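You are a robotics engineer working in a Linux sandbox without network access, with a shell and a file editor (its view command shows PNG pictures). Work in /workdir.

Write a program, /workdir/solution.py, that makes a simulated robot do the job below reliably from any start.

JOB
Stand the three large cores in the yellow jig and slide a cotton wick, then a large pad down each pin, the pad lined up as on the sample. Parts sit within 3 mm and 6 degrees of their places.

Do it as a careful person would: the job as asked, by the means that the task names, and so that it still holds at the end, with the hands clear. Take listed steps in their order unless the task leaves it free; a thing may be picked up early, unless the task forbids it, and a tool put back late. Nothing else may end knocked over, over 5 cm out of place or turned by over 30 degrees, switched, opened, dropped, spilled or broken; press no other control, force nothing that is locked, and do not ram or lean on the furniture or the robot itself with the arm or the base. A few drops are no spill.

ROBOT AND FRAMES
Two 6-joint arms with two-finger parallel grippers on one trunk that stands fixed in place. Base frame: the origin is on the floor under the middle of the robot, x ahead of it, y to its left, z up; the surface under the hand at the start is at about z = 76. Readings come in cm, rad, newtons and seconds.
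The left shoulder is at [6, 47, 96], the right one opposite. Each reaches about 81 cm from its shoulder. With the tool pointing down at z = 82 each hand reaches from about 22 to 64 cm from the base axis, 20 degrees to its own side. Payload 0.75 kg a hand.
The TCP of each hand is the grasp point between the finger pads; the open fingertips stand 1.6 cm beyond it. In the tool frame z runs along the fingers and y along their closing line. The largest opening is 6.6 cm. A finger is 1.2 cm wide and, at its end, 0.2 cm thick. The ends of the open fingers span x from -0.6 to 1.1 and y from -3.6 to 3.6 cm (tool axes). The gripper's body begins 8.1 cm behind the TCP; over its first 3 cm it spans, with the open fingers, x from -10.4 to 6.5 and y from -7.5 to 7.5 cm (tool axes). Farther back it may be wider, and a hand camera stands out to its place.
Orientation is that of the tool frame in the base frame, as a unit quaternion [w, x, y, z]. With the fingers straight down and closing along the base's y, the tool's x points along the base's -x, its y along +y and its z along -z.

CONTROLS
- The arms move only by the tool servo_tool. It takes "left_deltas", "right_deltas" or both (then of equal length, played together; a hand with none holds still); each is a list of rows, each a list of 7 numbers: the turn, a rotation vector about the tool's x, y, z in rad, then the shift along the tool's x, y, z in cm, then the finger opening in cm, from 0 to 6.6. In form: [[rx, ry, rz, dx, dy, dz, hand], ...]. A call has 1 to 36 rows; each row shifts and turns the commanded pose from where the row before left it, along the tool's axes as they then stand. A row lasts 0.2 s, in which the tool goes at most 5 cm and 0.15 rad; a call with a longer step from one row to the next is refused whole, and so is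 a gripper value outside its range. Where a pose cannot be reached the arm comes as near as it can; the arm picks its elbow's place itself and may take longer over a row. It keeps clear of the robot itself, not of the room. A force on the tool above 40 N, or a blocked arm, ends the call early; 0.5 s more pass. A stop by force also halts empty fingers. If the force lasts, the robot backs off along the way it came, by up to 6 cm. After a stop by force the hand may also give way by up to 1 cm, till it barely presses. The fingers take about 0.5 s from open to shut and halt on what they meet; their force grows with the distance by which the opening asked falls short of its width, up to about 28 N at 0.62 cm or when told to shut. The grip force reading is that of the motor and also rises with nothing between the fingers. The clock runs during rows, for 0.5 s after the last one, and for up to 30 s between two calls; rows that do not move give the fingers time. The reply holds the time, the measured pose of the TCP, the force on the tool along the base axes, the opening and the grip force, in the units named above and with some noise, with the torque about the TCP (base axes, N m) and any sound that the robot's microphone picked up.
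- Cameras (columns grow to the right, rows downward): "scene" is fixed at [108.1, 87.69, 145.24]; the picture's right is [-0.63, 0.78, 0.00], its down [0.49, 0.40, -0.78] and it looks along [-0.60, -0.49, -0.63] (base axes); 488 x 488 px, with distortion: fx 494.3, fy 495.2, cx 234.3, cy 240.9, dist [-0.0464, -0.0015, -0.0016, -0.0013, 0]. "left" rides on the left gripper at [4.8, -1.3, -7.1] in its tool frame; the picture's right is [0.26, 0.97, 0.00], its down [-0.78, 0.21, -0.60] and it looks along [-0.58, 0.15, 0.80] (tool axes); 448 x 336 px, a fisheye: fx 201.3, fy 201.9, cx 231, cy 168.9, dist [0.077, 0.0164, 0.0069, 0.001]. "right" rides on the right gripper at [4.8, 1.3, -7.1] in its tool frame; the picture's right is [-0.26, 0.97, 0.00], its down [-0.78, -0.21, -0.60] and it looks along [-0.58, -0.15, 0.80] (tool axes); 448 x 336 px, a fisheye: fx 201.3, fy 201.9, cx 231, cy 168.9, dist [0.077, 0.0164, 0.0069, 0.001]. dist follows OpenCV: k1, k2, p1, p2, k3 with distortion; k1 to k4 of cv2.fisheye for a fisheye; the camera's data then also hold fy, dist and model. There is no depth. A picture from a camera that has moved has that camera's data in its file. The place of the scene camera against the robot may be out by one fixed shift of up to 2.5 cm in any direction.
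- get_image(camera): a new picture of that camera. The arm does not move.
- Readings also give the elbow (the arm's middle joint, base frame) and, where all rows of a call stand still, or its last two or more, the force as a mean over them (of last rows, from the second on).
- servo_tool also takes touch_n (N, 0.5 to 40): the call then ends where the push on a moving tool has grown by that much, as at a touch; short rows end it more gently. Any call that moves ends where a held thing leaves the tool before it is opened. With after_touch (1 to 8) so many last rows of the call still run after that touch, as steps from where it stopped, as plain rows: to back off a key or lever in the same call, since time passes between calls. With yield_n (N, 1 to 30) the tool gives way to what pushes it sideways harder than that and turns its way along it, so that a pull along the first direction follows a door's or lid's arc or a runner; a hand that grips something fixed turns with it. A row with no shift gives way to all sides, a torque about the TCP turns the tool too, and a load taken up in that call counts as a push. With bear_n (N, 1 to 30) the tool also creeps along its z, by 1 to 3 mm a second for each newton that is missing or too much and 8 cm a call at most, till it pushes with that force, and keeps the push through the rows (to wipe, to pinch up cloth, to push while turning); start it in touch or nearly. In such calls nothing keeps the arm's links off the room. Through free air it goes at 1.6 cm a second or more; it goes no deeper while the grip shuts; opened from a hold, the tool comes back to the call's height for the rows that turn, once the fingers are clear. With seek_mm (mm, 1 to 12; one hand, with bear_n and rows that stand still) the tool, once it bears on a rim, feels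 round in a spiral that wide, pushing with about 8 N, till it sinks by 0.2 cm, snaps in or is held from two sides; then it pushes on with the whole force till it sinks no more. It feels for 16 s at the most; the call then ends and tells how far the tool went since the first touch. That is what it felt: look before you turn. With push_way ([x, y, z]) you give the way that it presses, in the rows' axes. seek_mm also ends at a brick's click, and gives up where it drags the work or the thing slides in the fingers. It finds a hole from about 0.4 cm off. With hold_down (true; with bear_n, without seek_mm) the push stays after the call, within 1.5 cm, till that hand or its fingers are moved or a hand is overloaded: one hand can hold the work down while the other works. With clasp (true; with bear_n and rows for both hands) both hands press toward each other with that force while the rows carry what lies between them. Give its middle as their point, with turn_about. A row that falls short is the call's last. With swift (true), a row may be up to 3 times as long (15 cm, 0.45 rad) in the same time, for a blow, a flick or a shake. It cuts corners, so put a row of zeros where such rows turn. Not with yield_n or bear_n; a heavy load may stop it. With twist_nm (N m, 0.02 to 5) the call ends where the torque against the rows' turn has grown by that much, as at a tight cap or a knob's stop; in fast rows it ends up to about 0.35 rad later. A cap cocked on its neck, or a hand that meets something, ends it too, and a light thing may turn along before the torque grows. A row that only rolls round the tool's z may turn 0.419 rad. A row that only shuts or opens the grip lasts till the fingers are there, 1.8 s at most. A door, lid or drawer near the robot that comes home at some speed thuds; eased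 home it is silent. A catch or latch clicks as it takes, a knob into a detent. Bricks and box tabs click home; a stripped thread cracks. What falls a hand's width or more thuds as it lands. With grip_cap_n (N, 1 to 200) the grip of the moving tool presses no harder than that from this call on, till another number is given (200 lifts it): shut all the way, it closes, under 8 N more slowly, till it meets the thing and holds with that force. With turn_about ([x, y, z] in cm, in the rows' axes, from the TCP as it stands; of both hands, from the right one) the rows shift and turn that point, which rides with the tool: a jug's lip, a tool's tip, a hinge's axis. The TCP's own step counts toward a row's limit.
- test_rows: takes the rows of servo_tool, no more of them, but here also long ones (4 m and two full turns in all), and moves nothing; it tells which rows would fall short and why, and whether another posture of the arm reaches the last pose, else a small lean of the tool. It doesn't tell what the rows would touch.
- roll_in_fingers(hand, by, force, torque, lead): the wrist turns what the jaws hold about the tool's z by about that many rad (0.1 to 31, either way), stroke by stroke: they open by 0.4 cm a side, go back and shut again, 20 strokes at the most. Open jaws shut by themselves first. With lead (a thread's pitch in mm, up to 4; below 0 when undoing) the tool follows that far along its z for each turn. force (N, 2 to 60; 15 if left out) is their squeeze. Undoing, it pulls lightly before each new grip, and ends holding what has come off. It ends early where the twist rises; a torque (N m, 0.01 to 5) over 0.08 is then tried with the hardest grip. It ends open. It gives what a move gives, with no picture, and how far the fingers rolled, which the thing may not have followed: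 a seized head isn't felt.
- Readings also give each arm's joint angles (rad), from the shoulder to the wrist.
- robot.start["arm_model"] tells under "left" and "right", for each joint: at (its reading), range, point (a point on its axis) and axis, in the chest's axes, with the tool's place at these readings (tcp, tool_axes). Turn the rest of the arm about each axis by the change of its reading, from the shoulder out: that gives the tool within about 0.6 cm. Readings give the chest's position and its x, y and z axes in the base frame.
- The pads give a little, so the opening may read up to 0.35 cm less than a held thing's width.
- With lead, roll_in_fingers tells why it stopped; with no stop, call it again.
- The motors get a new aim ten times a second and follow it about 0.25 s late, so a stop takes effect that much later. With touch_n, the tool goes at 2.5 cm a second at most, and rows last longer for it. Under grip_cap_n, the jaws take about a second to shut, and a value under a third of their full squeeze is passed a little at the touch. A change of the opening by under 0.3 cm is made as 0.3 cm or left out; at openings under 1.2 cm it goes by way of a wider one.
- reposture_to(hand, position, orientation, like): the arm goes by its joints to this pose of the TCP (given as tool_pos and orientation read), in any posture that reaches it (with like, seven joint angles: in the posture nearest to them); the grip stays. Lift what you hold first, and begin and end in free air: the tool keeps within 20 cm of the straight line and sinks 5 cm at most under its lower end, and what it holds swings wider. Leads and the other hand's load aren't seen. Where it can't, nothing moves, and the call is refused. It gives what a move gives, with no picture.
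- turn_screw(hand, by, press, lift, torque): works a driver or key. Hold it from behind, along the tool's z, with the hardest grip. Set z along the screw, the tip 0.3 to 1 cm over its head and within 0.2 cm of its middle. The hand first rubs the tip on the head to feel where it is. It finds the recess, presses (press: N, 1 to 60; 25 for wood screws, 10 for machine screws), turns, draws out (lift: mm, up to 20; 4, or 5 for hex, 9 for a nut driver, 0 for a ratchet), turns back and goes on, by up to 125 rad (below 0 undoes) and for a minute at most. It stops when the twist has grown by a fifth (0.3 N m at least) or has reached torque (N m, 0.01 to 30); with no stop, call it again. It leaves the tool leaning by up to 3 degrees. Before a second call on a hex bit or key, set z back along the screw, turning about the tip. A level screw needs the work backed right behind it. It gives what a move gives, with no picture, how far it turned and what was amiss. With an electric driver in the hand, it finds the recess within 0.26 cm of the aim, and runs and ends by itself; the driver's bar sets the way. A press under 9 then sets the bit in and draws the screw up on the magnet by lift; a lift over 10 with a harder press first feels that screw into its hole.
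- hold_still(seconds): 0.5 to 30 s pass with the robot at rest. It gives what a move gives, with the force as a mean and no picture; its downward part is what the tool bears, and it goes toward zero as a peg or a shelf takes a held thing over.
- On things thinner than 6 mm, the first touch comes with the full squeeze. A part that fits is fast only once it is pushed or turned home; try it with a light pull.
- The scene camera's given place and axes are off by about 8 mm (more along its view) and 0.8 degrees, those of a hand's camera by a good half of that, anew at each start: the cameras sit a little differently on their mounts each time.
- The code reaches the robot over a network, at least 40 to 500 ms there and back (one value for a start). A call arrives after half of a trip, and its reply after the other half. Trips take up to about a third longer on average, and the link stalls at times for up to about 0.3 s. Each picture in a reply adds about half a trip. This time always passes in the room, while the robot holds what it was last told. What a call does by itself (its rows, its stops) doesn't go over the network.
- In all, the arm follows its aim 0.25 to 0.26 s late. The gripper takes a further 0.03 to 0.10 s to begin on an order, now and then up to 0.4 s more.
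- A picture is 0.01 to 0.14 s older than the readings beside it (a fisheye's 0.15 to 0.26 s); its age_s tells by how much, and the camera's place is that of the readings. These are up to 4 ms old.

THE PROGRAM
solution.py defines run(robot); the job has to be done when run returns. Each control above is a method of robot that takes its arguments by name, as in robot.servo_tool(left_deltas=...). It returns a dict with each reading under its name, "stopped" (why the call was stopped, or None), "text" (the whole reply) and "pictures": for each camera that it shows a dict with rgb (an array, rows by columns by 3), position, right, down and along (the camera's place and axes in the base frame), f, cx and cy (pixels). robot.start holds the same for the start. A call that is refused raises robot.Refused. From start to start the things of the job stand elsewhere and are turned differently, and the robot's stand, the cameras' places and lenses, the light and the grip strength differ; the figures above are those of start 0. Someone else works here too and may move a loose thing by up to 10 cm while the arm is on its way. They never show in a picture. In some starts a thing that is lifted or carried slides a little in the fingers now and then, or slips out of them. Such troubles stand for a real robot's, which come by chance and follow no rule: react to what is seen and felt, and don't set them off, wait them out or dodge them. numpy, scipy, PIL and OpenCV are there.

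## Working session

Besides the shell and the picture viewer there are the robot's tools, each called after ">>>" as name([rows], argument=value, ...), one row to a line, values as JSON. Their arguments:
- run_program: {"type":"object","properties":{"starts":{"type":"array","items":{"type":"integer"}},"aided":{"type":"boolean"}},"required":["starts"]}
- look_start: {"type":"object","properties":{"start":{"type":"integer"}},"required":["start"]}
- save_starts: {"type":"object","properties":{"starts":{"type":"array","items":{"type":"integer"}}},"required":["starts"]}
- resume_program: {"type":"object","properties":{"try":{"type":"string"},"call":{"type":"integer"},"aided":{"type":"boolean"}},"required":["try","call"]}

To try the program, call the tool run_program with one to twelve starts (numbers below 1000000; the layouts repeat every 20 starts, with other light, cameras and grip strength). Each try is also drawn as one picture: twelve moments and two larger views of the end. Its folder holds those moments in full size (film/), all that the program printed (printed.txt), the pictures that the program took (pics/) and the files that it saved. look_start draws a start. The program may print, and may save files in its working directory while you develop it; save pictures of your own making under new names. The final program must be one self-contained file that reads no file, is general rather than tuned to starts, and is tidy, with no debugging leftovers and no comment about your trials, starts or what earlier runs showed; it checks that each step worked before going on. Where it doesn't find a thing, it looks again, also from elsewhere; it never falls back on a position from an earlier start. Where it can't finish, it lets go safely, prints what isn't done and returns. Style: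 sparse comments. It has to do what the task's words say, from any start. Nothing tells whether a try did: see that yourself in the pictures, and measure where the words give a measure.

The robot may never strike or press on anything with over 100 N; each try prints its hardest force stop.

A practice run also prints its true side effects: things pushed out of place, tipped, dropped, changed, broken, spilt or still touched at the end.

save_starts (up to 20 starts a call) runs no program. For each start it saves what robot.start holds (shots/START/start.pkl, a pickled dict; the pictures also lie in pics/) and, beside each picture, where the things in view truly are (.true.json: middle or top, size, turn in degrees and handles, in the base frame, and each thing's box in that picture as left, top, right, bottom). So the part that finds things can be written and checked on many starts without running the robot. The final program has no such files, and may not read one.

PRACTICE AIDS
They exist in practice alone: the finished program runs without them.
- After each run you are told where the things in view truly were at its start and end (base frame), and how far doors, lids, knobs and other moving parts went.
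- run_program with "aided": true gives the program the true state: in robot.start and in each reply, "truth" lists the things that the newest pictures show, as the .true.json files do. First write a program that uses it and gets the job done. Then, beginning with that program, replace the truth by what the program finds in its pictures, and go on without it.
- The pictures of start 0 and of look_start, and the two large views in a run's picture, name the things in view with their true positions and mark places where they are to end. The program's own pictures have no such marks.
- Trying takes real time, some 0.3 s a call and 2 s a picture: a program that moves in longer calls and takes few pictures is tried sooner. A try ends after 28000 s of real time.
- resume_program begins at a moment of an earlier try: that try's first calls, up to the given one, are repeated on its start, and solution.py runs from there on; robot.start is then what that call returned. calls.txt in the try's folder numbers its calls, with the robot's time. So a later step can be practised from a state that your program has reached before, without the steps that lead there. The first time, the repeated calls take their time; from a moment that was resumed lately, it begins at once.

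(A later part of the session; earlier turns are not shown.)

View /workdir/o.png

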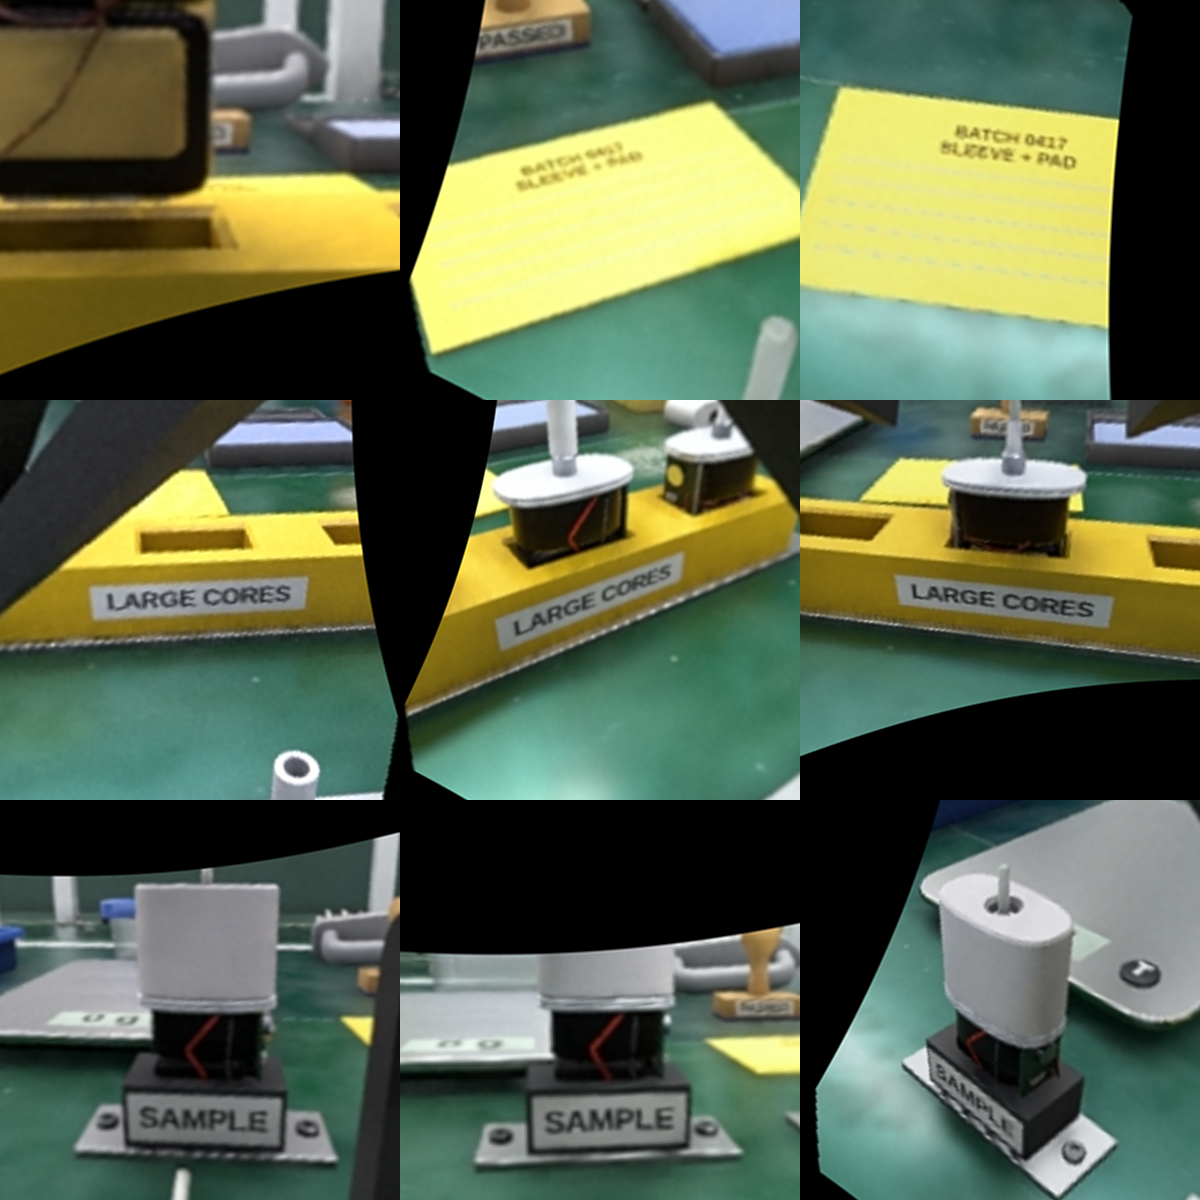

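View /workdir/start0/pics/000_scene.png

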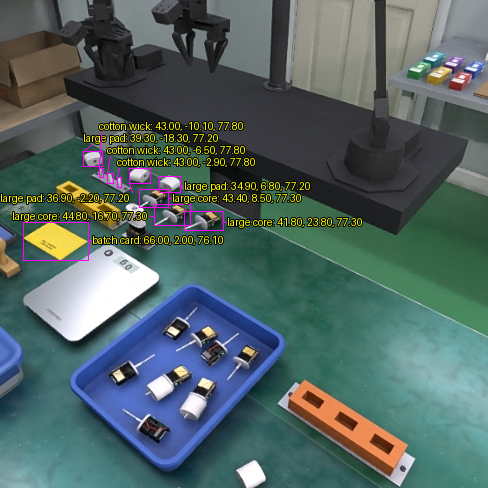

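```bash
cd /workdir && ls && cat build.sh && wc -l src/*.py && cat src/a_geom.py src/b_vision.py
```

```text
G.pkl
__pycache__
arm1.py
arm2.py
arm3.py
b_old.py
ba.pkl
ba.py
ba2.pkl
ba2.py
build.sh
cam0.py
dbg.py
dev.py
dims.py
e1.py
ed.py
ends.py
exp1.py
exp2.py
exp3.py
exp4.py
exp5.py
exp6.py
exp7.py
exp8.py
exp9.py
fing.py
fit0.py
fkfit.py
layouts.pkl
lib0.py
lines.sh
mont.py
o.png
o1.txt
o2.txt
pics
pics.py
res.py
resume.sh
runs
shots
slides.pkl
solution.py
src
start0
t.py
t1.py
t10.py
t11.py
t12.py
t13.py
t2.py
t3.py
t4.py
t5.py
t6.py
t7.py
t8.py
t9.py
tfit.py
tfit_new.pkl
tfit_old.pkl
tplan.py
v
vs.pkl
#!/bin/bash
# build.sh [final | extra.py]
cd /workdir
if [ "$1" = final ]; then cat src/[a-y]_*.py | grep -v '  #D$' > solution.py; else cat src/[a-y]_*.py $1 dbg.py > solution.py; fi
python3 -m py_compile solution.py && wc -l solution.py
  164 src/a_geom.py
  317 src/b_vision.py
  256 src/c_hand.py
  170 src/d_plan.py
  251 src/e_bench.py
  550 src/f_job.py
 1708 total
"""Stands the three large cores in the yellow jig, then slides a wick and a pad down each pin.

Poses are 4x4 matrices in cm, in the jig's frame: its origin is on the table under the middle
of the jig, its y runs along the row of pockets. Each arm is calibrated against the jig with its
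own camera, and every part is located by fitting its outline to the pictures.
"""
import collections
import contextlib
import copy
import functools
import itertools

import cv2
import numpy as np
from numpy.linalg import inv, norm
from scipy.spatial.transform import Rotation

X, Y, Z = np.eye(3)
DEG = np.pi / 180
def log(*a): pass  #D


class Trouble(Exception):
    """A step did not work."""


# ---------------------------------------------------------------- poses

def rot(v):
    v = np.asarray(v, float)
    a = norm(v, axis=-1)[..., None, None] / np.pi
    k = np.cross(np.eye(3), v[..., None, :])
    return np.eye(3) + np.sinc(a) * k + 0.5 * np.sinc(a / 2) ** 2 * k @ k


def pose(p=(0, 0, 0), R=np.eye(3)):
    p, R = np.asarray(p, float), np.asarray(R, float)
    T = np.zeros(np.broadcast_shapes(p.shape[:-1], R.shape[:-2]) + (4, 4))
    T[..., :3, :3], T[..., :3, 3], T[..., 3, 3] = R, p, 1
    return T


def turn(axis, angle):
    return pose(R=rot(np.multiply.outer(angle, axis)))


def step(x):
    """The pose for a shift and a rotation vector."""
    x = np.asarray(x, float)
    return pose(x[..., :3], rot(x[..., 3:]))


def unstep(T):
    w = Rotation.from_matrix(T[..., :3, :3].reshape(-1, 3, 3)).as_rotvec()
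    return np.concatenate([T[..., :3, 3], w.reshape(T.shape[:-2] + (3,))], -1)


def apply(T, points):
    return np.asarray(points) @ T[..., :3, :3].swapaxes(-1, -2) + T[..., None, :3, 3]


def between(A, B, t):
    return A @ step(np.multiply.outer(t, unstep(inv(A) @ B)))


def unit(v):
    return v / (norm(v, axis=-1, keepdims=True) + 1e-12)


def grid(*axes):
    return np.stack(np.meshgrid(*axes, indexing="ij"), -1).reshape(-1, len(axes)).astype(float)


def spread(*sigmas):
    return np.diag(np.square(np.hstack(sigmas)))


def linearise(f, x):
    r = f(x + 1e-5 * np.eye(len(x) + 1, len(x), -1))
    return r[0], (r[1:] - r[0]).T / 1e-5


def free_in(frame, T, *sigmas):
    """The covariance, in its own frame, of a pose that may shift and turn so much in another."""
    A = inv(T) @ frame
    J = linearise(lambda d: unstep(A @ step(d) @ inv(A)), np.zeros(6))[1]
    return J @ spread(*sigmas) @ J.T


# ---------------------------------------------------------------- arm geometry

UPPER, FORE, TOOL, BEND = 30.594, 30.0, 20.0, 0.1974
Q_LOW = np.array([-3.0, -1.75, 0.42, -2.4, 0.22, -3.0])
Q_HIGH = np.array([3.0, 1.17, 2.9, 2.4, 2.1, 3.0])


def forward(side, q):
    """The tool's pose in the base frame; side is 1 for the right arm and -1 for the left."""
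    q = np.moveaxis(q, -1, 0)
    return (pose((6, -47 * side, 96)) @ turn(Z, side * q[0]) @ turn(Y, q[1] + BEND)
            @ pose(UPPER * Z) @ turn(Y, q[2] - BEND) @ pose(FORE * Z) @ turn(Z, side * q[3])
            @ turn(Y, q[4]) @ turn(Z, side * q[5]) @ pose(TOOL * Z))


def backward(side, T):
    x, y, z = np.moveaxis(T[..., :3, 3] - TOOL * T[..., :3, 2] - (6, -47 * side, 96), -1, 0)
    heading, out = np.arctan2(y, x), np.hypot(x, y)
    elbow = np.arccos(np.clip((out**2 + z**2 - UPPER**2 - FORE**2) / (2 * UPPER * FORE), -1, 1))
    lean = np.arctan2(out, z) - np.arctan2(FORE * np.sin(elbow), UPPER + FORE * np.cos(elbow))
    M = turn(Y, -lean - elbow) @ turn(Z, -heading) @ T
    return np.stack([side * heading, lean - BEND, elbow + BEND,
                     side * np.arctan2(M[..., 1, 2], M[..., 0, 2]),
                     np.arccos(np.clip(M[..., 2, 2], -1, 1)),
                     side * np.arctan2(M[..., 2, 1], -M[..., 2, 0])], -1)


def leeway(q):
    """How far, in rad, a posture is from the nearest joint limit or stretched pose."""
    return np.minimum(q - Q_LOW, Q_HIGH - q).min(-1)


def gripper_spheres(side, opening):
    """Rows of x, y, z, radius that cover a hand, in its tool frame."""
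    rows = []
    for depth, s, across in grid([0, 0.6, 1.3, 2.1, 3, 4, 5.2, 6.5, 8], (-1, 1), (0, 0.5, 1)):
        x = (1 - across) * max(-0.2 - 0.36 * depth, -2.6) + across * (0.85 + 0.2 * depth)
        for y in (0.1 + 0.1 * depth, 0.25 + 0.43 * depth):
            rows.append([x, s * (opening / 2 + y), 1.55 - depth, 0.1 + 0.04 * depth])
    return np.vstack([rows,
                      grid((-2.3, 0, 2.3), np.linspace(-7.2, 7.2, 9), (-8.4, -11), [0.8]),
                      grid(np.linspace(-10.1, -4, 5), (-1.9, 0, 1.9), (-8.4, -10.4, -12.5), [0.8]),
                      grid((4.2, 6.1), (1.3 * side - 0.9, 1.3 * side + 0.9), (-7.2, -9), [0.8]),
                      grid([0], [0], (-13, -16.5, -20), [4.6])])


def box(centre, half, T=np.eye(4)):
    return inv(T @ pose(centre)), np.array(half, float)


def distance(points, boxes):
    nearest = np.full(len(points), np.inf)
    for into, half in boxes:
        x, y, z = np.moveaxis(np.abs(apply(into, points)) - half, -1, 0)
        outside = np.sqrt(np.maximum(x, 0) ** 2 + np.maximum(y, 0) ** 2 + np.maximum(z, 0) ** 2)
        nearest = np.minimum(nearest, outside + np.minimum(np.maximum(np.maximum(x, y), z), 0))
    return nearest


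def gaps(T, spheres, boxes):
    """The gap between the boxes and each sphere, for each pose in T that carries the spheres."""
    points = apply(T, spheres[:, :3])
    return distance(points.reshape(-1, 3), boxes).reshape(points.shape[:-1]) - spheres[:, 3]


def blocked(points, eye, boxes):
    """Which points have a box between them and the eye."""
    hit = np.zeros(len(points), bool)
    for into, half in boxes:
        start = apply(into, points)
        ends = (np.array([-half, half])[:, None] - start) / (apply(into, [eye]) - start + 1e-9)
        enter, leave = ends.min(0).max(1), ends.max(0).min(1)
        hit |= (np.maximum(enter, 0) < np.minimum(leave, 1))
    return hit


# ---------------------------------------------------------------- pictures and outline fitting

LIGHT, YELLOW, WHITE, EITHER = range(4)  # EITHER is the strongest of the others, with no side known to be brighter


class View:
    """A fisheye picture and the pose it was taken from."""

    def __init__(self, picture, T):
        self.T, self.k, self.screens = T, picture["dist"], []
        self.f = np.array([picture["f"], picture["fy"]])
        self.c = np.array([picture["cx"], picture["cy"]])
        self.rgb = picture["rgb"].astype(np.float32)
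        r, g, b = np.moveaxis(self.rgb, -1, 0)
        self.planes = np.dstack([0.45 * (r + g) + 0.1 * b, 0.7 * (r - b), np.minimum(r, b)])
        soft = cv2.GaussianBlur(self.planes, (0, 0), 1.2)
        slope = np.stack([np.gradient(soft, axis=1), np.gradient(soft, axis=0)], -1)
        v, u = np.indices(r.shape)
        slope = np.concatenate([slope, slope[v, u, norm(slope, axis=-1).argmax(-1)][:, :, None]], 2)
        self.slope = slope / (norm(slope, axis=-1, keepdims=True) + 5)
        self.free = np.pad(np.hypot(u - self.c[0], v - self.c[1])[3:-3, 3:-3] < 232, 3)

    def at(self, T):
        other = copy.copy(self)
        other.T = T
        return other

    def project(self, points):
        C = apply(inv(self.T), points)
        r = np.hypot(C[..., 0], C[..., 1]) + 1e-12
        t = np.minimum(np.arctan2(r, C[..., 2]), 1.5)
        bent = t * (1 + t * t * np.polyval(self.k[::-1], t * t))
        return C[..., :2] * (bent / r)[..., None] * self.f + self.c

    def pixel(self, uv):
        rows, columns = self.free.shape
        index = np.clip(np.rint(uv).astype(int), 0, (columns - 1, rows - 1))
        return index[..., 1], index[..., 0]

    def sees(self, points):
        return self.free[self.pixel(self.project(points))] & ~blocked(points, self.T[:3, 3], self.screens)

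    def behind(self, screens):
        """The same view, leaving out what these boxes hide."""
        other = copy.copy(self)
        other.screens = screens
        return other

    def hide(self, points, margin=2):
        """Leaves out what lies behind the hull of these points."""
        mask = np.zeros(self.free.shape, np.uint8)
        hull = cv2.convexHull(np.rint(self.project(points)).astype(np.int32))
        cv2.fillConvexPoly(mask, hull, 1)
        cv2.polylines(mask, [hull], True, 1, 2 * margin)
        self.free = self.free & (mask == 0)

    def sample(self, image, uv):
        uv = uv.astype(np.float32)
        return cv2.remap(image, uv[..., 0], uv[..., 1], cv2.INTER_LINEAR)

    def normals(self, edges, T):
        """Where the edge points fall, and the picture's direction towards their brighter side."""
        uv, along, bright = (self.project(apply(T, edges[:, :3] + 0.01 * d))
                             for d in (0, edges[:, 3:6], edges[:, 6:9]))
        n = unit((along - uv)[:, ::-1] * (-1, 1))
        return uv, n * np.sign((n * (bright - uv)).sum(1))[:, None]

    def match(self, edges, poses):
        """How well the outline agrees with the picture at each of some similar poses."""
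        n = self.normals(edges, poses[0])[1]
        v, u = self.pixel(self.project(apply(poses, edges[:, :3])))
        agree = (self.slope[v, u, edges[:, 9].astype(int)] * n).sum(-1)
        agree = np.where(edges[:, 9] == EITHER, np.abs(agree), agree)
        return np.where(self.free[v, u], agree, 0.1).mean(-1)

    def snap(self, edges, T, reach):
        """The nearest picture edge to each outline point: place, normal and weight."""
        uv, n = self.normals(edges, T)
        s, i = np.arange(-reach - 1.5, reach + 1.6, 0.5), np.arange(len(edges))
        line = uv[:, None] + s[:, None] * n[:, None]
        beside = n[:, None, ::-1] * (-1, 1)
        level = sum(self.sample(self.planes, line + d * beside) for d in (-1, 0, 1)) / 3
        s, rise = s[2:-2], (level[:, 4:] - level[:, :-4]) / 2
        rise = np.dstack([rise, np.abs(rise).max(-1)])[i, :, edges[:, 9].astype(int)]
        peak = (rise[:, 1:-1] >= rise[:, :-2]) & (rise[:, 1:-1] >= rise[:, 2:])
        merit = peak * np.sqrt(np.maximum(rise[:, 1:-1], 0)) * np.exp(-0.5 * (s[1:-1] / reach) ** 2)
        k = merit.argmax(1) + 1
        a, b, c = rise[i, k - 1], rise[i, k], rise[i, k + 1]
        found = uv + n * (s[k] + np.clip((c - a) / (8 * b - 4 * a - 4 * c + 1e-6), -0.5, 0.5))[:, None]
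        good = (b > 3.5) & peak[i, k - 1] & self.free[self.pixel(found)]
        return found, n, good * np.minimum(b / 12, 1)


class Fit:
    """The pose near T, within the covariance, at which outlines best fit their views."""

    def __init__(self, pairs, T, covariance, reaches=(5, 4, 3, 2, 2), start=None):
        prior = inv(covariance)
        x = np.zeros(6) if start is None else unstep(inv(T) @ start)
        for reach in reaches:
            self.T, rows = T @ step(x), []
            for view, outline in pairs:
                edges = outline((inv(self.T) @ view.T)[:3, 3])
                edges = edges[view.sees(apply(self.T, edges[:, :3]))]
                if len(edges):
                    found, n, weight = view.snap(edges, self.T, reach)
                    r, J = linearise(lambda d: ((view.project(apply(self.T @ step(d), edges[:, :3]))
                                                 - found) * n).sum(-1), np.zeros(6))
                    rows.append(np.column_stack([J, r, weight]))
            rows = np.vstack(rows + [np.zeros((1, 8))])
            J, r, weight, d = rows[:, :6], rows[:, 6], rows[:, 7], np.zeros(6)
            for _ in range(8):
                w = weight / np.sqrt(1 + ((r + J @ d) * 4 / reach) ** 2)
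                A = J * w[:, None]
                d = -np.linalg.solve(A.T @ A + prior, A.T @ (r * w) + prior @ x)
            x, miss = unstep(inv(T) @ self.T @ step(d)), r + J @ d
        self.T, self.rows = T @ step(x), np.column_stack([A, miss * w])
        self.covariance = inv(A.T @ A + prior)
        self.count = len(rows) - 1
        self.support = np.sum((weight > 0) & (np.abs(miss) < 0.9)) / max(self.count, 20)


def search(pairs, T, covariance):
    """Like Fit, for a pose that may be many pixels off."""
    random, root = np.random.default_rng(0), np.linalg.cholesky(covariance)
    outlines = [(view, outline((inv(T) @ view.T)[:3, 3])) for view, outline in pairs]
    outlines = [(view, edges[~blocked(apply(T, edges[:, :3]), view.T[:3, 3], view.screens)])
                for view, edges in outlines]
    kept = np.zeros((1, 6))
    for width, count, keep in ((1.2, 2500, 30), (0.3, 900, 12), (0.12, 600, 4)):
        tried = np.vstack([kept, kept[random.integers(len(kept), size=count)]
                           + width * random.standard_normal((count, 6))])
        poses = T @ step(tried @ root.T)
        merit = sum(view.match(edges[::len(edges) // 90 + 1], poses) for view, edges in outlines if len(edges))
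        kept = tried[np.argsort(0.002 * (tried**2).sum(1) - merit / len(pairs))[:keep]]
    fits = [Fit(pairs, T, covariance, start=T @ step(root @ x)) for x in kept]
    return max(fits, key=lambda fit: fit.support)


# ---------------------------------------------------------------- outlines
# An outline is a table of points, each with its tangent, its brighter side and a colour plane,
# for an eye at a given place in the thing's own frame.

def line(a, b, bright, plane, count, trim=0.15):
    a, b = np.array(a, float), np.array(b, float)
    points = a + np.linspace(trim, norm(b - a) - trim, count)[:, None] * unit(b - a)
    return np.hstack([points, np.tile(np.r_[unit(b - a), bright, plane], (count, 1))])


@functools.lru_cache(None)
def oval(a, b, power, count):
    """Points round a superellipse, and its outward normals there."""
    angle = (np.arange(count) + 0.5) * 2 * np.pi / count
    way = np.column_stack([np.cos(angle), np.sin(angle), 0 * angle])
    way /= norm(way, power, axis=1, keepdims=True)
    return way * (a, b, 0), unit(np.sign(way) * np.abs(way) ** (power - 1) / (a, b, 1))


def rim(shape, z, sign, plane, count):
    points, out = oval(*shape, count)
    return np.column_stack([points + z * Z, np.cross(Z, out), -sign * out, np.full(count, plane)])


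def flanks(shape, low, high, eye, sign, plane, count):
    """The two lines where an upright oval rod turns away from the eye."""
    points, out = oval(*shape, 180)
    front = ((eye - points) * out).sum(1) > 0
    return np.vstack([np.empty((0, 10))]
                     + [line(points[i] + low * Z, points[i] + high * Z, -sign * out[i], plane, count)
                        for i in np.flatnonzero(front != np.roll(front, 1))])


def cap(shape, z, up, eye, plane, count):
    """The part of a pale rod's end that stands against the background."""
    edges = rim(shape, z, 1, plane, count)
    front = ((eye - edges[:, :3]) * edges[:, 6:9]).sum(1) < 0
    shown = up * (eye[2] - z) > 0
    if not shown:
        edges[:, 6:9] = 0.3 * edges[:, 6:9] - up * Z
    return edges[front != shown]


def pad_outline(eye):
    shape, end, steep = (2.185, 1.245, 2.72), np.sign(eye[2]), (abs(eye[2]) - 1.7) / norm(eye[:2])
    edges = [flanks(shape, -1.6, 1.6, eye, 1, EITHER, 12)]
    edges += [cap(shape, up * 1.64, up, eye, EITHER, 40) for up in (-1, 1)]
    if steep > 0.35:
        face = rim((2.13, 1.195, 2.72), end * 1.71, 1, EITHER, 24)
        edges.append(face[face[:, 6:8] @ unit(eye[:2]) < -0.3])
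    if steep > 0.9:
        edges.append(rim((0.44, 0.44, 2), end * 1.56, -1, WHITE, 12))
    return np.vstack(edges)


def squashed(outline, axis, ratio):
    scale = np.eye(3) + (ratio - 1) * np.outer(axis, axis)

    def narrower(eye):
        edges = outline(inv(scale) @ eye)
        return np.hstack([(edges[:, :9].reshape(-1, 3) @ scale).reshape(-1, 9), edges[:, 9:]])
    return narrower


def wick_outline(eye):
    shape = (0.4, 0.4, 2)
    edges = [flanks(shape, -1.18, 1.18, eye, 1, EITHER, 12)]
    for up in (-1, 1):
        edges.append(cap(shape, up * 1.18, up, eye, EITHER, 16))
        if up * eye[2] > 1.2 + 0.4 * norm(eye[:2]):
            edges.append(rim((0.21, 0.21, 2), up * 1.18, -1, WHITE, 10))
    return np.vstack(edges)


PIN_TIP = 4.6
CORE_SOLID = [box((0.1, 0, -2.5), (1.8, 0.7, 2.1)), box((0, 0, -1.3), (1.5, 1.0, 0.9)),
              box((0, 0, -0.18), (1.85, 0.9, 0.1))]
LABEL = np.array([[-1.377, 0.834, -3.86], [1.257, 0.834, -3.86], [1.257, 0.834, -2.35], [-1.377, 0.834, -2.35]])


def core_outline(eye):
    flange, ball = (2.192, 1.22, 2.72), (PIN_TIP - 0.165) * Z
    sight = unit(eye - ball)
    out = rot(np.outer(np.linspace(-0.9, 0.9, 5), sight)) @ unit(Z - sight[2] * sight)
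    edges = [flanks((0.15, 0.15, 2), 1.5, PIN_TIP - 0.1, eye, 1, EITHER, 12),
             np.column_stack([ball + 0.15 * out, np.cross(sight, out), -out, np.full(len(out), EITHER)]),
             cap(flange, -0.03, 1, eye, EITHER, 40), cap(flange, -0.37, -1, eye, EITHER, 40),
             flanks((1.782, 1.026, 3), -2.1, -0.7, eye, -1, LIGHT, 6)]
    if eye[1] > 0.3 * norm(eye):
        edges += [line(a, b, LABEL.mean(0) - (a + b) / 2, LIGHT, 8, 0.25)
                  for a, b in zip(LABEL, np.roll(LABEL, 1, 0))]
    edges = np.vstack(edges)
    return edges[~blocked(edges[:, :3], eye, CORE_SOLID)]


POCKETS = (-6.6, 0.0, 6.6)
RACK = np.array([-10.51, -4.5, 0.0])
PEGS = RACK + grid([0], (-3.6, 0, 3.6), [0])
SAMPLE = np.array([0.5, 18.7, 0.0])


def station_outline(eye):
    hx, hy, top, foot = 1.9, 9.79, 2.953, 0.43
    rack, edges = RACK + 0.593 * Z, []
    for s in (-1, 1):
        flank, end = s * eye[0] > hx + 0.3, s * eye[1] > hy + 0.3
        edges += [line((s * hx, -hy, top), (s * hx, hy, top), -s * X, LIGHT if flank else YELLOW, 36),
                  line((-hx, s * hy, top), (hx, s * hy, top), -s * Y, LIGHT if end else YELLOW, 12),
                  line(rack + (s * 1.288, -6.4, 0), rack + (s * 1.288, 6.4, 0), -s * X, WHITE, 22),
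                  line(rack + (-1.288, s * 6.4, 0), rack + (1.288, s * 6.4, 0), -s * Y, WHITE, 8)]
        for t in (-1, 1):
            if end != (t * eye[0] > hx + 0.3):
                edges.append(line((t * hx, s * hy, foot), (t * hx, s * hy, top),
                                  -t * X if end else -s * Y, YELLOW, 7))
        if end:
            edges.append(line((-hx, s * hy, foot), (hx, s * hy, foot), Z, YELLOW, 10))
        if s * eye[1] > 0:
            edges.append(line((-2.2, s * 11.39, 0.33), (2.2, s * 11.39, 0.33), -s * Y, WHITE, 10))
        for y in POCKETS:
            if s * eye[0] > 0.6 * eye[2]:
                edges.append(line((s * 1.068, y - 2, top), (s * 1.068, y + 2, top), s * X, LIGHT, 7))
            if s * (eye[1] - y) > 0.6 * eye[2]:
                edges.append(line((-1, y + s * 2.014, top), (1, y + s * 2.014, top), s * Y, LIGHT, 5))
        if eye[0] < -6:
            z = 1.643 + s * 0.629
            edges += [line((-hx, s * 3.535, 1), (-hx, s * 3.535, 2.3), s * Y, YELLOW, 4),
                      line((-hx, -3.5, z), (-hx, 3.5, z), s * Z, YELLOW, 10)]
    return np.vstack(edges)


def finger_outline(opening):
    def outline(eye):
        edges = []
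        for s in (-1, 1):
            far, near = np.array([[-0.155, s * opening / 2, 1.6], [0.827, s * opening / 2, 1.6]])
            outer = near + s * 0.187 * Y
            edges += [line(far, far + 4.5 * np.array([-0.363, s * 0.101, -1]), -X, LIGHT, 20, 0.25),
                      line(outer, outer + 3 * np.array([0.203, s * 0.434, -1]), X, LIGHT, 14, 0.25)]
            if opening / 2 > s * eye[1] + 0.4:
                edges.append(line(far, near, Z, LIGHT, 5, 0.25))
        return np.vstack(edges)
    return outline


def finger_hull(s, opening):
    depth = np.linspace(0, 9.1, 8)[:, None]
    points = np.vstack([(-0.155, 0, 1.6) + depth * (-0.363, 0.101, -1),
                        (0.827, 0, 1.6) + depth * (0.203, 0.101, -1),
                        (0.827, 0.187, 1.6) + depth * (0.203, 0.434, -1)])
    return (points + opening / 2 * Y) * (1, s, 1)


def plan_view(view, image, height, centre, half, cell):
    """The image laid flat at a height: rows run along x and columns along y."""
    xs, ys = (np.arange(c - h, c + h, cell) for c, h in zip(centre, half))
    points = grid(xs, ys, [height]).reshape(len(xs), len(ys), 3)
    uv = view.project(points)
    return view.sample(image, uv), view.free[view.pixel(uv)], points


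def spot_jig(view):
    """The rough pose of the one yellow bar of the jig's size in a picture, or None."""
    r, g, b = np.moveaxis(view.rgb, -1, 0)
    yellow = ((np.minimum(r, g) > 1.2 * b + 15) & (np.abs(r - g) < 0.25 * r)).astype(np.float32)
    flat, _, points = plan_view(view, yellow, 2.2, (0, 0), (30, 40), 0.25)
    best = (0.4, None)
    for yaw in np.arange(-24, 25, 4) * DEG:
        cells = np.abs(apply(turn(Z, -yaw), grid(*[np.arange(-56, 57) / 4] * 2, [0])))
        inside = (cells[:, 0] < 2) & (cells[:, 1] < 9.8)
        around = (cells[:, 0] < 5.5) & (cells[:, 1] < 13) & ~((cells[:, 0] < 3) & (cells[:, 1] < 11))
        kernel = inside / inside.sum() - 1.5 * around / around.sum()
        merit = cv2.filter2D(flat, -1, kernel.reshape(113, 113).astype(np.float32))
        at = np.unravel_index(merit.argmax(), merit.shape)
        if merit[at] > best[0]:
            best = (merit[at], pose(points[at] * (1, 1, 0)) @ turn(Z, yaw))
    return best[1]
```

```bash
cd /workdir && cat src/c_hand.py src/d_plan.py
```

```text
# ---------------------------------------------------------------- hands

WIDE = 6.6
FIRM = 0.7  # The least grip force, in N, that shows something between resting fingers.
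SHOULDER = np.eye(6)[1]
MOUNTS = {-1: step((4.8, -1.27, -7.1, -0.5435, -0.419, 1.2635)),
          1: step((4.8, 1.27, -7.1, -0.448, -0.583, 1.76))}
# Joint offsets, then where the base stands, then how the fingers sit on the wrist.
ARM_PRIOR = spread([0.035] * 6, [3] * 3, 0.012, 0.012, 0.07, [0.1] * 3, [0.006] * 3)
VIEW_NOISE = spread([0.04] * 3, [0.0018] * 3)
FIXTURES = [box((0, 0, -50.15), (200, 200, 50)), box((0, 0, 1.5), (1.9, 9.8, 1.5)),
            box((0, 0, 0), (2.2, 11.4, 0.6)), box(SAMPLE, (1.7, 2.4, 10.2)), box(SAMPLE, (1.7, 4.4, 0.6)),
            box(RACK, (1.3, 6.4, 0.5)), *(box(peg, (0.2, 0.2, 1.6)) for peg in PEGS)]
CLUTTER = [box((18, 25.5, 0), (11.5, 10, 2.2)), box((25, 60, 0), (20, 21, 5)),
           box((36, 0, 0), (18, 40, 9))]


class Drive:
    """Learns how far the aim has to lead each joint: its sag, its friction, and the aim's own error."""

    PIVOT = pose((35, 0, 95))
    JITTER = spread([0.05] * 3, [0.002] * 3)

    def __init__(self, side, q):
        self.side, self.aim = side, forward(side, q)
        self.band = np.array([0, -14, -4, 0, -2, 0, 1.6, 13, 6, 3, 3, 3.6]) / 1000
        self.covariance = spread([0.25] * 3, [0.005] * 3, np.array([0.5, 4, 2, 2, 2, 1, 0.5, 3, 2, 1, 1, 1]) / 1000)

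    def lose_aim(self, q):
        self.aim = forward(self.side, q + 0.5 * self.terms(q, 0) @ self.band)
        self.covariance[:6], self.covariance[:, :6] = 0, 0
        self.covariance[:6, :6] = spread([0.4] * 3, [0.008] * 3)

    def terms(self, q, way):
        reach = UPPER * np.sin(q[1] + BEND) + FORE * np.sin(q[1] + q[2]) + 6 * np.sin(q[1] + q[2] + q[4])
        load = np.diag([1, np.clip(reach / 38 - 0.38, 0.4, 1.3), 1, 1, 1, 1])
        return np.hstack([load, load * way])

    def aim_for(self, q, way):
        return forward(self.side, q + self.terms(q, way) @ self.band)

    def learn(self, wanted, got, way, distance):
        def shifted(x):
            return self.PIVOT @ step(x) @ inv(self.PIVOT) @ self.aim

        J = linearise(lambda x: backward(self.side, shifted(x)), np.zeros(6))[1]
        own = linearise(lambda x: backward(self.side, self.aim @ step(x)), np.zeros(6))[1]
        moved = way != 0
        H = np.hstack([-J, self.terms(wanted, way)])[moved]
        noise = (own @ self.JITTER @ own.T + spread([0.0012] * 6))[moved][:, moved]
        P = self.covariance + (0.02 + min(distance, 1)) * spread(
            [0.02] * 3, [0.0005] * 3, np.array([0.4, 3, 2, 2, 2, 1, 0.2, 1.5, 1, 0.5, 0.5, 0.5]) / 1000)
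        gain = P @ H.T @ inv(H @ P @ H.T + noise)
        change = gain @ np.clip(wanted - got, -0.03, 0.03)[moved]
        self.aim, self.band, self.covariance = shifted(change[:6]), self.band + change[6:], P - gain @ H @ P


class Hand:
    """One arm with its gripper and camera: calibration, and moves that allow for joint friction."""

    def __init__(self, robot, name):
        self.robot, self.name, self.side = robot, name, 1 if name == "right" else -1
        self.mount, self.base = MOUNTS[self.side], pose((-48, 0, -76))
        self.x, self.covariance, self.sightings = np.zeros(18), ARM_PRIOR, []
        self.opening = WIDE
        self.read(robot.start)
        self.drive = Drive(self.side, self.q)

    def read(self, reply):
        """Takes in a reply; the tool's position refines the coarse joint readings."""
        name = self.name
        coarse = np.delete(np.array(reply[name + "_joint angles"], float), 2)
        miss, J = linearise(lambda q: forward(self.side, q)[:, :3, 3] - reply[name + "_tool_pos"], coarse)
        self.q = coarse - J.T @ np.linalg.solve(J @ J.T + 100 * np.eye(3), miss)
        self.width, self.pinch = reply[name + "_gripper_width"], reply[name + "_finger_force"]
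        self.force = np.array(reply[name + "_force"], float)  #D

    def tool_at(self, q, x=None):
        x = self.x if x is None else x
        return step(x[..., 6:12]) @ self.base @ forward(self.side, q + x[..., :6]) @ step(x[..., 12:])

    @property
    def tool(self):
        return self.tool_at(self.q)

    def joints(self, T):
        x = self.x
        return backward(self.side, inv(step(x[6:12]) @ self.base) @ T @ inv(step(x[12:]))) - x[:6]

    def platform(self):
        return box((0, 0, 80), (18, 60, 12), step(self.x[6:12]) @ self.base)

    def send(self, aims, **limits):
        """Runs the aim through these poses, a row each; tells why if the robot stopped early."""
        rows, drive = [], self.drive
        for aim in aims:
            d = unstep(inv(drive.aim) @ aim)
            parts = int(max(norm(d[:3]) / 4.8, norm(d[3:]) / 0.145)) + 1
            path = between(drive.aim, aim, np.linspace(0, 1, parts + 1))
            rows += [[*np.roll(row, 3).round(7).tolist(), self.opening]
                     for row in unstep(inv(path[:-1]) @ path[1:])]
            drive.aim = aim
        for first in range(0, len(rows), 36):
            try:
                reply = self.robot.servo_tool(**{self.name + "_deltas": rows[first:first + 36]}, **limits)
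                self.read(reply)
            except self.robot.Refused as refusal:
                reply = {"stopped": f"refused: {refusal}"}
            if reply["stopped"]:
                drive.lose_aim(self.q)
                return reply["stopped"]
        return None

    def follow(self, path, learn=True, resumes=3):
        """Leads the joints through a list of postures, then slackens them so that they stay."""
        aims, way, before, start = [], np.zeros(6), self.q, self.q
        for q in path:
            moves = np.abs(q - before) > (3e-4, 3e-4, 5e-4, 1e-3, 1e-3, 2e-3)
            way, before = np.where(moves, np.sign(q - before), way), np.where(moves, q, before)
            aims.append(self.drive.aim_for(q, way))
        stopped = self.send(aims + [aims[-1]] * 2 + [self.drive.aim_for(path[-1], 0)])
        if stopped and "left the tool" in stopped and resumes:
            # Foam that yields in the fingers can be reported as lost while it is still there.
            self.grip(self.opening)
            if self.width > 0.2:
                return self.follow(path[norm(path - self.q, axis=1).argmin():], learn, resumes - 1)
        if stopped:
            raise Trouble(f"the {self.name} arm {stopped}")
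        if learn:
            self.drive.learn(path[-1], self.q, way, np.abs(path[-1] - start).max())

    def sweep(self, *postures):
        """Goes through postures in joint space, easing in and out."""
        knots = np.array([self.q, *postures])
        dense = np.vstack([np.linspace(a, b, 20, endpoint=False) for a, b in zip(knots, knots[1:])]
                          + [knots[-1]])
        T = forward(self.side, dense)
        d = unstep(inv(T[:-1]) @ T[1:])
        time = np.r_[0, np.cumsum(np.max([norm(d[:, :3], axis=1) / 3.6, norm(d[:, 3:], axis=1) / 0.12,
                                          np.abs(np.diff(dense, axis=0)).max(1) / 0.13], 0) + 1e-6)]
        count = int(time[-1]) + 4
        speed = np.minimum(1, np.minimum(np.arange(count) + 1, count - np.arange(count) - 0.5) / 3)
        at = np.cumsum(speed) / speed.sum() * time[-1]
        self.follow(np.column_stack([np.interp(at, time, joint) for joint in dense.T]))

    def straight(self, T, pace=0.6):
        """The postures on a straight way to a pose, about so many cm apart, or None."""
        d = unstep(inv(self.tool) @ T)
        count = int(max(norm(d[:3]) / pace, norm(d[3:]) / 0.06)) + 1
        path = self.joints(between(self.tool, T, np.arange(1, count + 1) / count))
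        if leeway(path).min() > -0.1 and np.abs(np.diff(np.vstack([self.q, path]), axis=0)).max() < 0.4:
            return path
        return None

    def glide(self, T, pace=0.6, learn=True):
        path = self.straight(T, pace)
        if path is None:
            raise Trouble(f"the {self.name} arm cannot go straight to its aim")
        self.follow(path, learn)

    def towards(self, T, pace=0.7, learn=True):
        """Goes as far towards a pose as the arm can follow."""
        for share in (1, 0.75, 0.5, 0.25):
            path = self.straight(between(self.tool, T, share), pace)
            if path is not None:
                return self.follow(path, learn)

    def withdraw(self, shift):
        self.towards(pose(shift) @ self.tool)

    def sinking(self):
        """The shoulder's turn, and the tool's shift, for each cm that the shoulder alone lowers it."""
        shift = linearise(lambda q: self.tool_at(q)[:, :3, 3], self.q)[1][:, 1]
        return SHOULDER / -shift[2], shift / -shift[2]

    def dip(self, T, lead):
        """Goes a short way down, for the first cm by the shoulder alone, which strays least."""
        start = self.q + np.outer(np.arange(1, 4) / 3 * lead, self.sinking()[0])
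        rest = self.joints(between(self.tool_at(start[-1]), T, np.arange(1, 4) / 3))
        self.follow(np.vstack([start, start[-1:], rest]), learn=False)

    def settle(self, T, within=0.1, point=np.eye(4), tries=6):
        """Brings a point of the tool to where T puts it, with as few joints as will do."""
        goal, weight = T @ point, np.array([1, 1, 0.4, 3, 3, 3])

        def misses(q):
            here = self.tool_at(q) @ point
            return weight * np.hstack([here[:, :3, 3] - goal[:3, 3], unstep(inv(goal) @ here)[:, 3:]])

        for _ in range(tries):
            r, J = linearise(misses, self.q)
            log('  settle', r.round(2))  #D
            if not within < norm(r) < 2:
                return norm(r) <= within
            options = []
            for used in itertools.product((0, 1), repeat=6):
                A = J * used
                d = -np.linalg.solve(A.T @ A + 4 * np.eye(6), A.T @ r)
                options.append((norm(r + A @ d) ** 2 + 4 * d @ d + 0.0007 * sum(used), list(d)))
            d = np.array(min(options)[1])
            count = int(np.abs(d).max() / 0.012) + 1
            self.follow(self.q + d * np.arange(1, count + 1)[:, None] / count)
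        return norm(misses(self.q[None])) < within

    def grip(self, opening, **limits):
        self.opening = opening
        self.send([self.drive.aim] * 3, **limits)

    def is_holding(self):
        return self.width > 0.2 and self.pinch > FIRM

    def picture(self):
        picture = self.robot.get_image(camera=self.name)["pictures"][self.name]
        view = View(picture, self.tool @ self.mount)
        view.q, view.width, view.whole = self.q, self.width, view.free
        self.mask_fingers(view)
        return view

    def mask_fingers(self, view):
        view.T, view.free = self.tool_at(view.q) @ self.mount, view.whole
        for s in (-1, 1):
            view.hide(apply(self.tool_at(view.q), finger_hull(s, view.width)))

    def find_fingers(self, views):
        """Works out how the camera sits from where it sees the fingers at several openings."""
        pairs = [(view.at(MOUNTS[self.side]), finger_outline(view.width)) for view in views]
        for (view, _), original in zip(pairs, views):
            view.free = original.whole
        fit = search(pairs, np.eye(4), spread([0.4] * 3, [0.008] * 3))
        self.mount = inv(fit.T) @ MOUNTS[self.side]
        return fit

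    def calibrate(self, view):
        """Improves the arm's model from where the jig and the rack show in a picture, if they do."""
        view.T = self.tool_at(view.q) @ self.mount
        J = linearise(lambda x: unstep(view.T @ inv(self.tool_at(view.q, x) @ self.mount)), self.x)[1]
        fit = search([(view, station_outline)], np.eye(4), J @ self.covariance @ J.T + VIEW_NOISE)
        if fit.count < 50 or fit.support < 0.65:
            return False
        rows = np.linalg.qr(fit.rows, mode="r")[:6]
        rows = inv(np.linalg.cholesky(0.5 * np.eye(6) + rows[:, :6] @ VIEW_NOISE @ rows[:, :6].T)) @ rows
        self.sightings.append((view.q, inv(fit.T) @ view.T, rows))
        q, seen, rows = (np.array(column) for column in zip(*self.sightings))

        def misses(x):
            d = unstep(seen @ inv(self.tool_at(q, x[:, None]) @ self.mount))
            return (np.einsum("nij,knj->kni", rows[..., :6], d) + rows[..., 6]).reshape(len(x), -1)

        for _ in range(4):
            r, J = linearise(misses, self.x)
            w = np.repeat(1 / (1 + (r.reshape(-1, 6) ** 2).sum(1) / 40), 6)
            self.covariance = inv(J.T @ (J * w[:, None]) + inv(ARM_PRIOR))
            self.x = self.x - self.covariance @ (J.T @ (w * r) + inv(ARM_PRIOR) @ self.x)
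        return True


# ---------------------------------------------------------------- parts

FLIP_Z, FLIP_X = turn(Z, np.array([0, np.pi])), turn(X, np.array([0, np.pi]))


def leaning(frame, depth, angles):
    """Tool poses that close along a frame's x and lean from its z, with the camera below or above."""
    tools = frame @ turn(X, -np.array(angles) * DEG) @ pose(R=np.column_stack([Y, X, -Z]))
    return (tools[:, None] @ FLIP_Z @ pose((-0.3, 0, -depth))).reshape(-1, 4, 4)


class Grip:
    """Ways to hold a part across one width, in sets of a given merit."""

    def __init__(self, width, *sets):
        self.width, self.opening = width, width + 1.3
        self.holds = np.vstack([holds for _, holds in sets])
        self.merit = np.hstack([np.full(len(holds), merit) for merit, holds in sets])


def across(width, height):
    """A grip from above on the long sides of an oval part, the more upright the better."""
    frame = pose(height * Z) @ turn(Z, 90 * DEG)
    return Grip(width, *((0.7 - 0.004 * angle, leaning(frame, 1.1, [angle])) for angle in range(0, 61, 10)))


class Kind:
    """A sort of part, with its z along the pin or the bore.

    The first grip is for fitting it, the last for putting it right; any may shift it out of a
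    tight spot. Its origin lies `seat` above the table or the core's flange when it is home, and
    `foot` above its own lower end, which has to pass the pocket's mouth or the pin's tip at the
    height `mouth`. At home it may be turned by `swing` degrees.
    """

    def __init__(self, name, outline, blocks, same, grips, rests, forces, seat, foot, mouth, swing):
        self.name, self.outline, self.blocks, self.same = name, outline, blocks, same.reshape(-1, 4, 4)
        self.grips, self.rests, self.forces, self.swing = grips, np.array(rests), forces, swing
        self.seat, self.foot, self.stroke = seat, foot, mouth + foot - seat
        self.in_sight = 21 + 11 * blocks[0][1][0]  # How far off it can still be made out.
        self.spheres = np.vstack([grid(*(np.linspace(c - h, c + h, int(h * 1.5) + 2)
                                         for c, h in zip(*block)), [0]) for block in blocks])


CORE = Kind("core", core_outline, same=FLIP_Z, forces=[25], seat=5.25, foot=4.7, mouth=2.95, swing=4.5,
            blocks=[((0, 0, -2.3), (1.95, 0.9, 2.3)), ((0, 0, -0.2), (2.2, 1.2, 0.2)),
                    ((0, 0, 2.3), (0.2, 0.2, 2.3))],
            grips=[Grip(4.4, (1, leaning(pose(-0.2 * Z), 0.9, range(30, 141, 5)))),
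                   Grip(3.8, (0.7, leaning(pose(-3.2 * Z), 1.0, range(50, 141, 10)))),
                   across(2.45, -0.2)],
            rests=[*(pose(1.25 * Z) @ turn(X, 85 * DEG) @ FLIP_Z), pose(4.7 * Z)])
WICK = Kind("wick", wick_outline, forces=[3, 8], seat=1.8, foot=1.2, mouth=PIN_TIP, swing=91,
            same=turn(Z, np.arange(0, 360, 20) * DEG)[:, None] @ FLIP_X,
            blocks=[((0, 0, 0), (0.4, 0.4, 1.2))],
            grips=[Grip(0.8, (1, leaning(pose(0.4 * Z), 1.1, (25, 32))[::2]),
                        (0.5, leaning(pose((0, 0.05, 0.2)), 1.45, (55, 62, 70, 85))),
                        (0.45, leaning(pose((0, 0.22, 0.2)), 1.45, (36, 45))))],
            rests=[pose(0.4 * Z) @ turn(X, 90 * DEG), pose(1.2 * Z)])
PAD = Kind("pad", pad_outline, forces=[12], seat=1.72, foot=1.7, mouth=PIN_TIP, swing=2.5,
           same=FLIP_Z[:, None] @ FLIP_X, blocks=[((0, 0, 0), (2.2, 1.25, 1.7))],
           grips=[Grip(4.4, (1, leaning(pose(0.1 * Z), 0.9, range(25, 91, 5)))),
                  Grip(3.4, (0.7, leaning(turn(X, 90 * DEG) @ turn(Z, 90 * DEG), 0.9, range(0, 51, 10)))),
                  across(2.5, 0)],
           rests=[pose(1.25 * Z) @ turn(X, 90 * DEG), pose(1.7 * Z),
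                  *(pose(2.2 * Z) @ turn(Y, 90 * DEG) @ turn(Z, roll * DEG) for roll in (-16, 16))])
ORDER = (CORE, WICK, PAD)


class Part:
    def __init__(self, kind, T):
        self.kind, self.T, self.placed = kind, T, False

    def boxes(self, grow=0.0):
        return [box(centre, np.add(half, grow), self.T) for centre, half in self.kind.blocks]


def on_table(T, shift, swing):
    """The covariance of a part that is free to slide and turn on the table."""
    return free_in(pose(T[:3, 3]), T, shift, shift, 0.1, 0.035, 0.035, swing)


def colour_mask(view, kind):
    """Where a picture has the part's colours: black and amber for a core, white for the others."""
    low, high = view.rgb.min(2), view.rgb.max(2)
    table = np.median(high[view.free & (view.rgb[..., 1] > 1.4 * view.rgb[..., 0] + 8)])
    if kind is CORE:
        return (high < 0.55 * table) | (view.planes[..., YELLOW] > 0.12 * high + 6)
    return (low > 0.75 * high) & (high > 0.8 * table)


def shows(view, kind, T):
    """Whether a picture has a part's place near enough, nearly whole, and in the part's colour."""
    eye = (inv(T) @ view.T)[:3, 3]
    centre, half = kind.blocks[0]
    heart = view.project(apply(T, centre + grid(*[(-0.5, 0, 0.5)] * 3) * half))
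    return (norm(eye) < kind.in_sight and colour_mask(view, kind)[view.pixel(heart)].mean() > 0.6
            and view.sees(apply(T, kind.outline(eye)[:, :3])).mean() > 0.6)


def likely_spots(kind, views, taken):
    """The places where a part may lie, the most telling first."""
    size, cell = (5 if kind is WICK else 11), 0.25
    share, seen = 0, 0
    for view in views:
        mask = colour_mask(view, kind).astype(np.float32)
        flat, free, points = plan_view(view, mask, 1.3 * kind.rests[0][2, 3], (1, 6), (21.5, 39), cell)
        eye = view.T[:3, 3] - points
        far = norm(eye, axis=-1)
        free &= far < kind.in_sight
        free[free] = ~blocked(points[free], view.T[:3, 3], taken)
        weight = free * eye[..., 2] ** 3 / far**5
        share, seen = share + flat * weight, seen + weight
    bare = distance(points.reshape(-1, 3), taken).reshape(share.shape) > 0.3
    share = bare * share / (seen + 1e-5)
    blob = cv2.blur(share, (size, size)) - cv2.blur(share, (3 * size, 3 * size))
    for _ in range(30 if kind is WICK else 16):
        at = np.unravel_index(blob.argmax(), blob.shape)
        if blob[at] < 0.15:
            break
        blob[norm(points - points[at], axis=-1) < 0.28 * size] = 0
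        yield points[at] * (1, 1, 0)
    if kind is WICK:
        yield from RACK + grid((-0.6, 0.6), np.arange(-4.2, 4.3, 1.2), [0.6])


def find_parts(kind, views, taken, wanted):
    """Up to so many loose parts of a kind, away from the boxes that are taken."""
    found = []
    for spot in likely_spots(kind, views, taken):
        fits, found = found + identify(kind, views, spot, taken), []
        for merit, T in sorted(fits, key=lambda fit: -fit[0]):
            if all(norm((T - other)[:3, 3]) > (1.2 if kind is WICK else 2.7) for _, other in found):
                found.append((merit, T))
        if sum(merit > 0.85 for merit, _ in found) >= wanted:
            break
    return found[:wanted]


def best_views(views, spot):
    """The few pictures that show a place best."""
    around = spot * (1, 1, 0) + grid((-2, 0, 2), (-2, 0, 2), [max(spot[2], 1.5)])
    views = [view for view in views if view.free[view.pixel(view.project(around))].mean() > 0.7]
    return sorted(views, key=lambda view: norm(view.T[:3, 3] - spot) ** 2 / view.T[2, 3])[:3]


def identify(kind, views, spot, taken):
    """Tries a part in each way it can rest near a spot; gives the merit and pose of those that fit."""
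    views = best_views(views, spot)
    if not views:
        return []
    shifts = np.arange(-5, 5.1) * (0.15 if kind is WICK else 0.3)
    shifts = pose(spot + grid(shifts, shifts, [0])[np.roll(np.arange(121), -60)])
    middle = pose((0, 0, 2.4 if kind is CORE else 0))
    results = []
    for number, rest in enumerate(kind.rests):
        tried, odds = [], 0.08 if number else 0
        for yaw in np.arange(0, 360 if kind is CORE else 180, 12) * DEG:
            poses = shifts @ turn(Z, yaw) @ pose((rest @ middle)[:3, 3] * (1, 1, 0)) @ rest
            merit = sum(view.match(kind.outline((inv(poses[0]) @ view.T)[:3, 3])[::2], poses) for view in views)
            tried.append((merit.max() / len(views), poses[merit.argmax()]))
        merit, T = max(tried, key=lambda entry: entry[0])
        if merit > 0.25:
            fit = Fit([(view, kind.outline) for view in views], T, on_table(T, 0.4, 0.15), (4, 3, 3, 2, 2))
            apart = (gaps(fit.T, kind.spheres, taken).min() > -0.6 * kind.rests[0][2, 3]
                     and distance(fit.T[None, :3, 3], taken).min() > 0)
            clear = fit.support - odds > (0.66 if kind is CORE else 0.72)
            if apart and clear and any(shows(view, kind, fit.T) for view in views):
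                results.append((fit.support - odds, fit.T))
    return results
```

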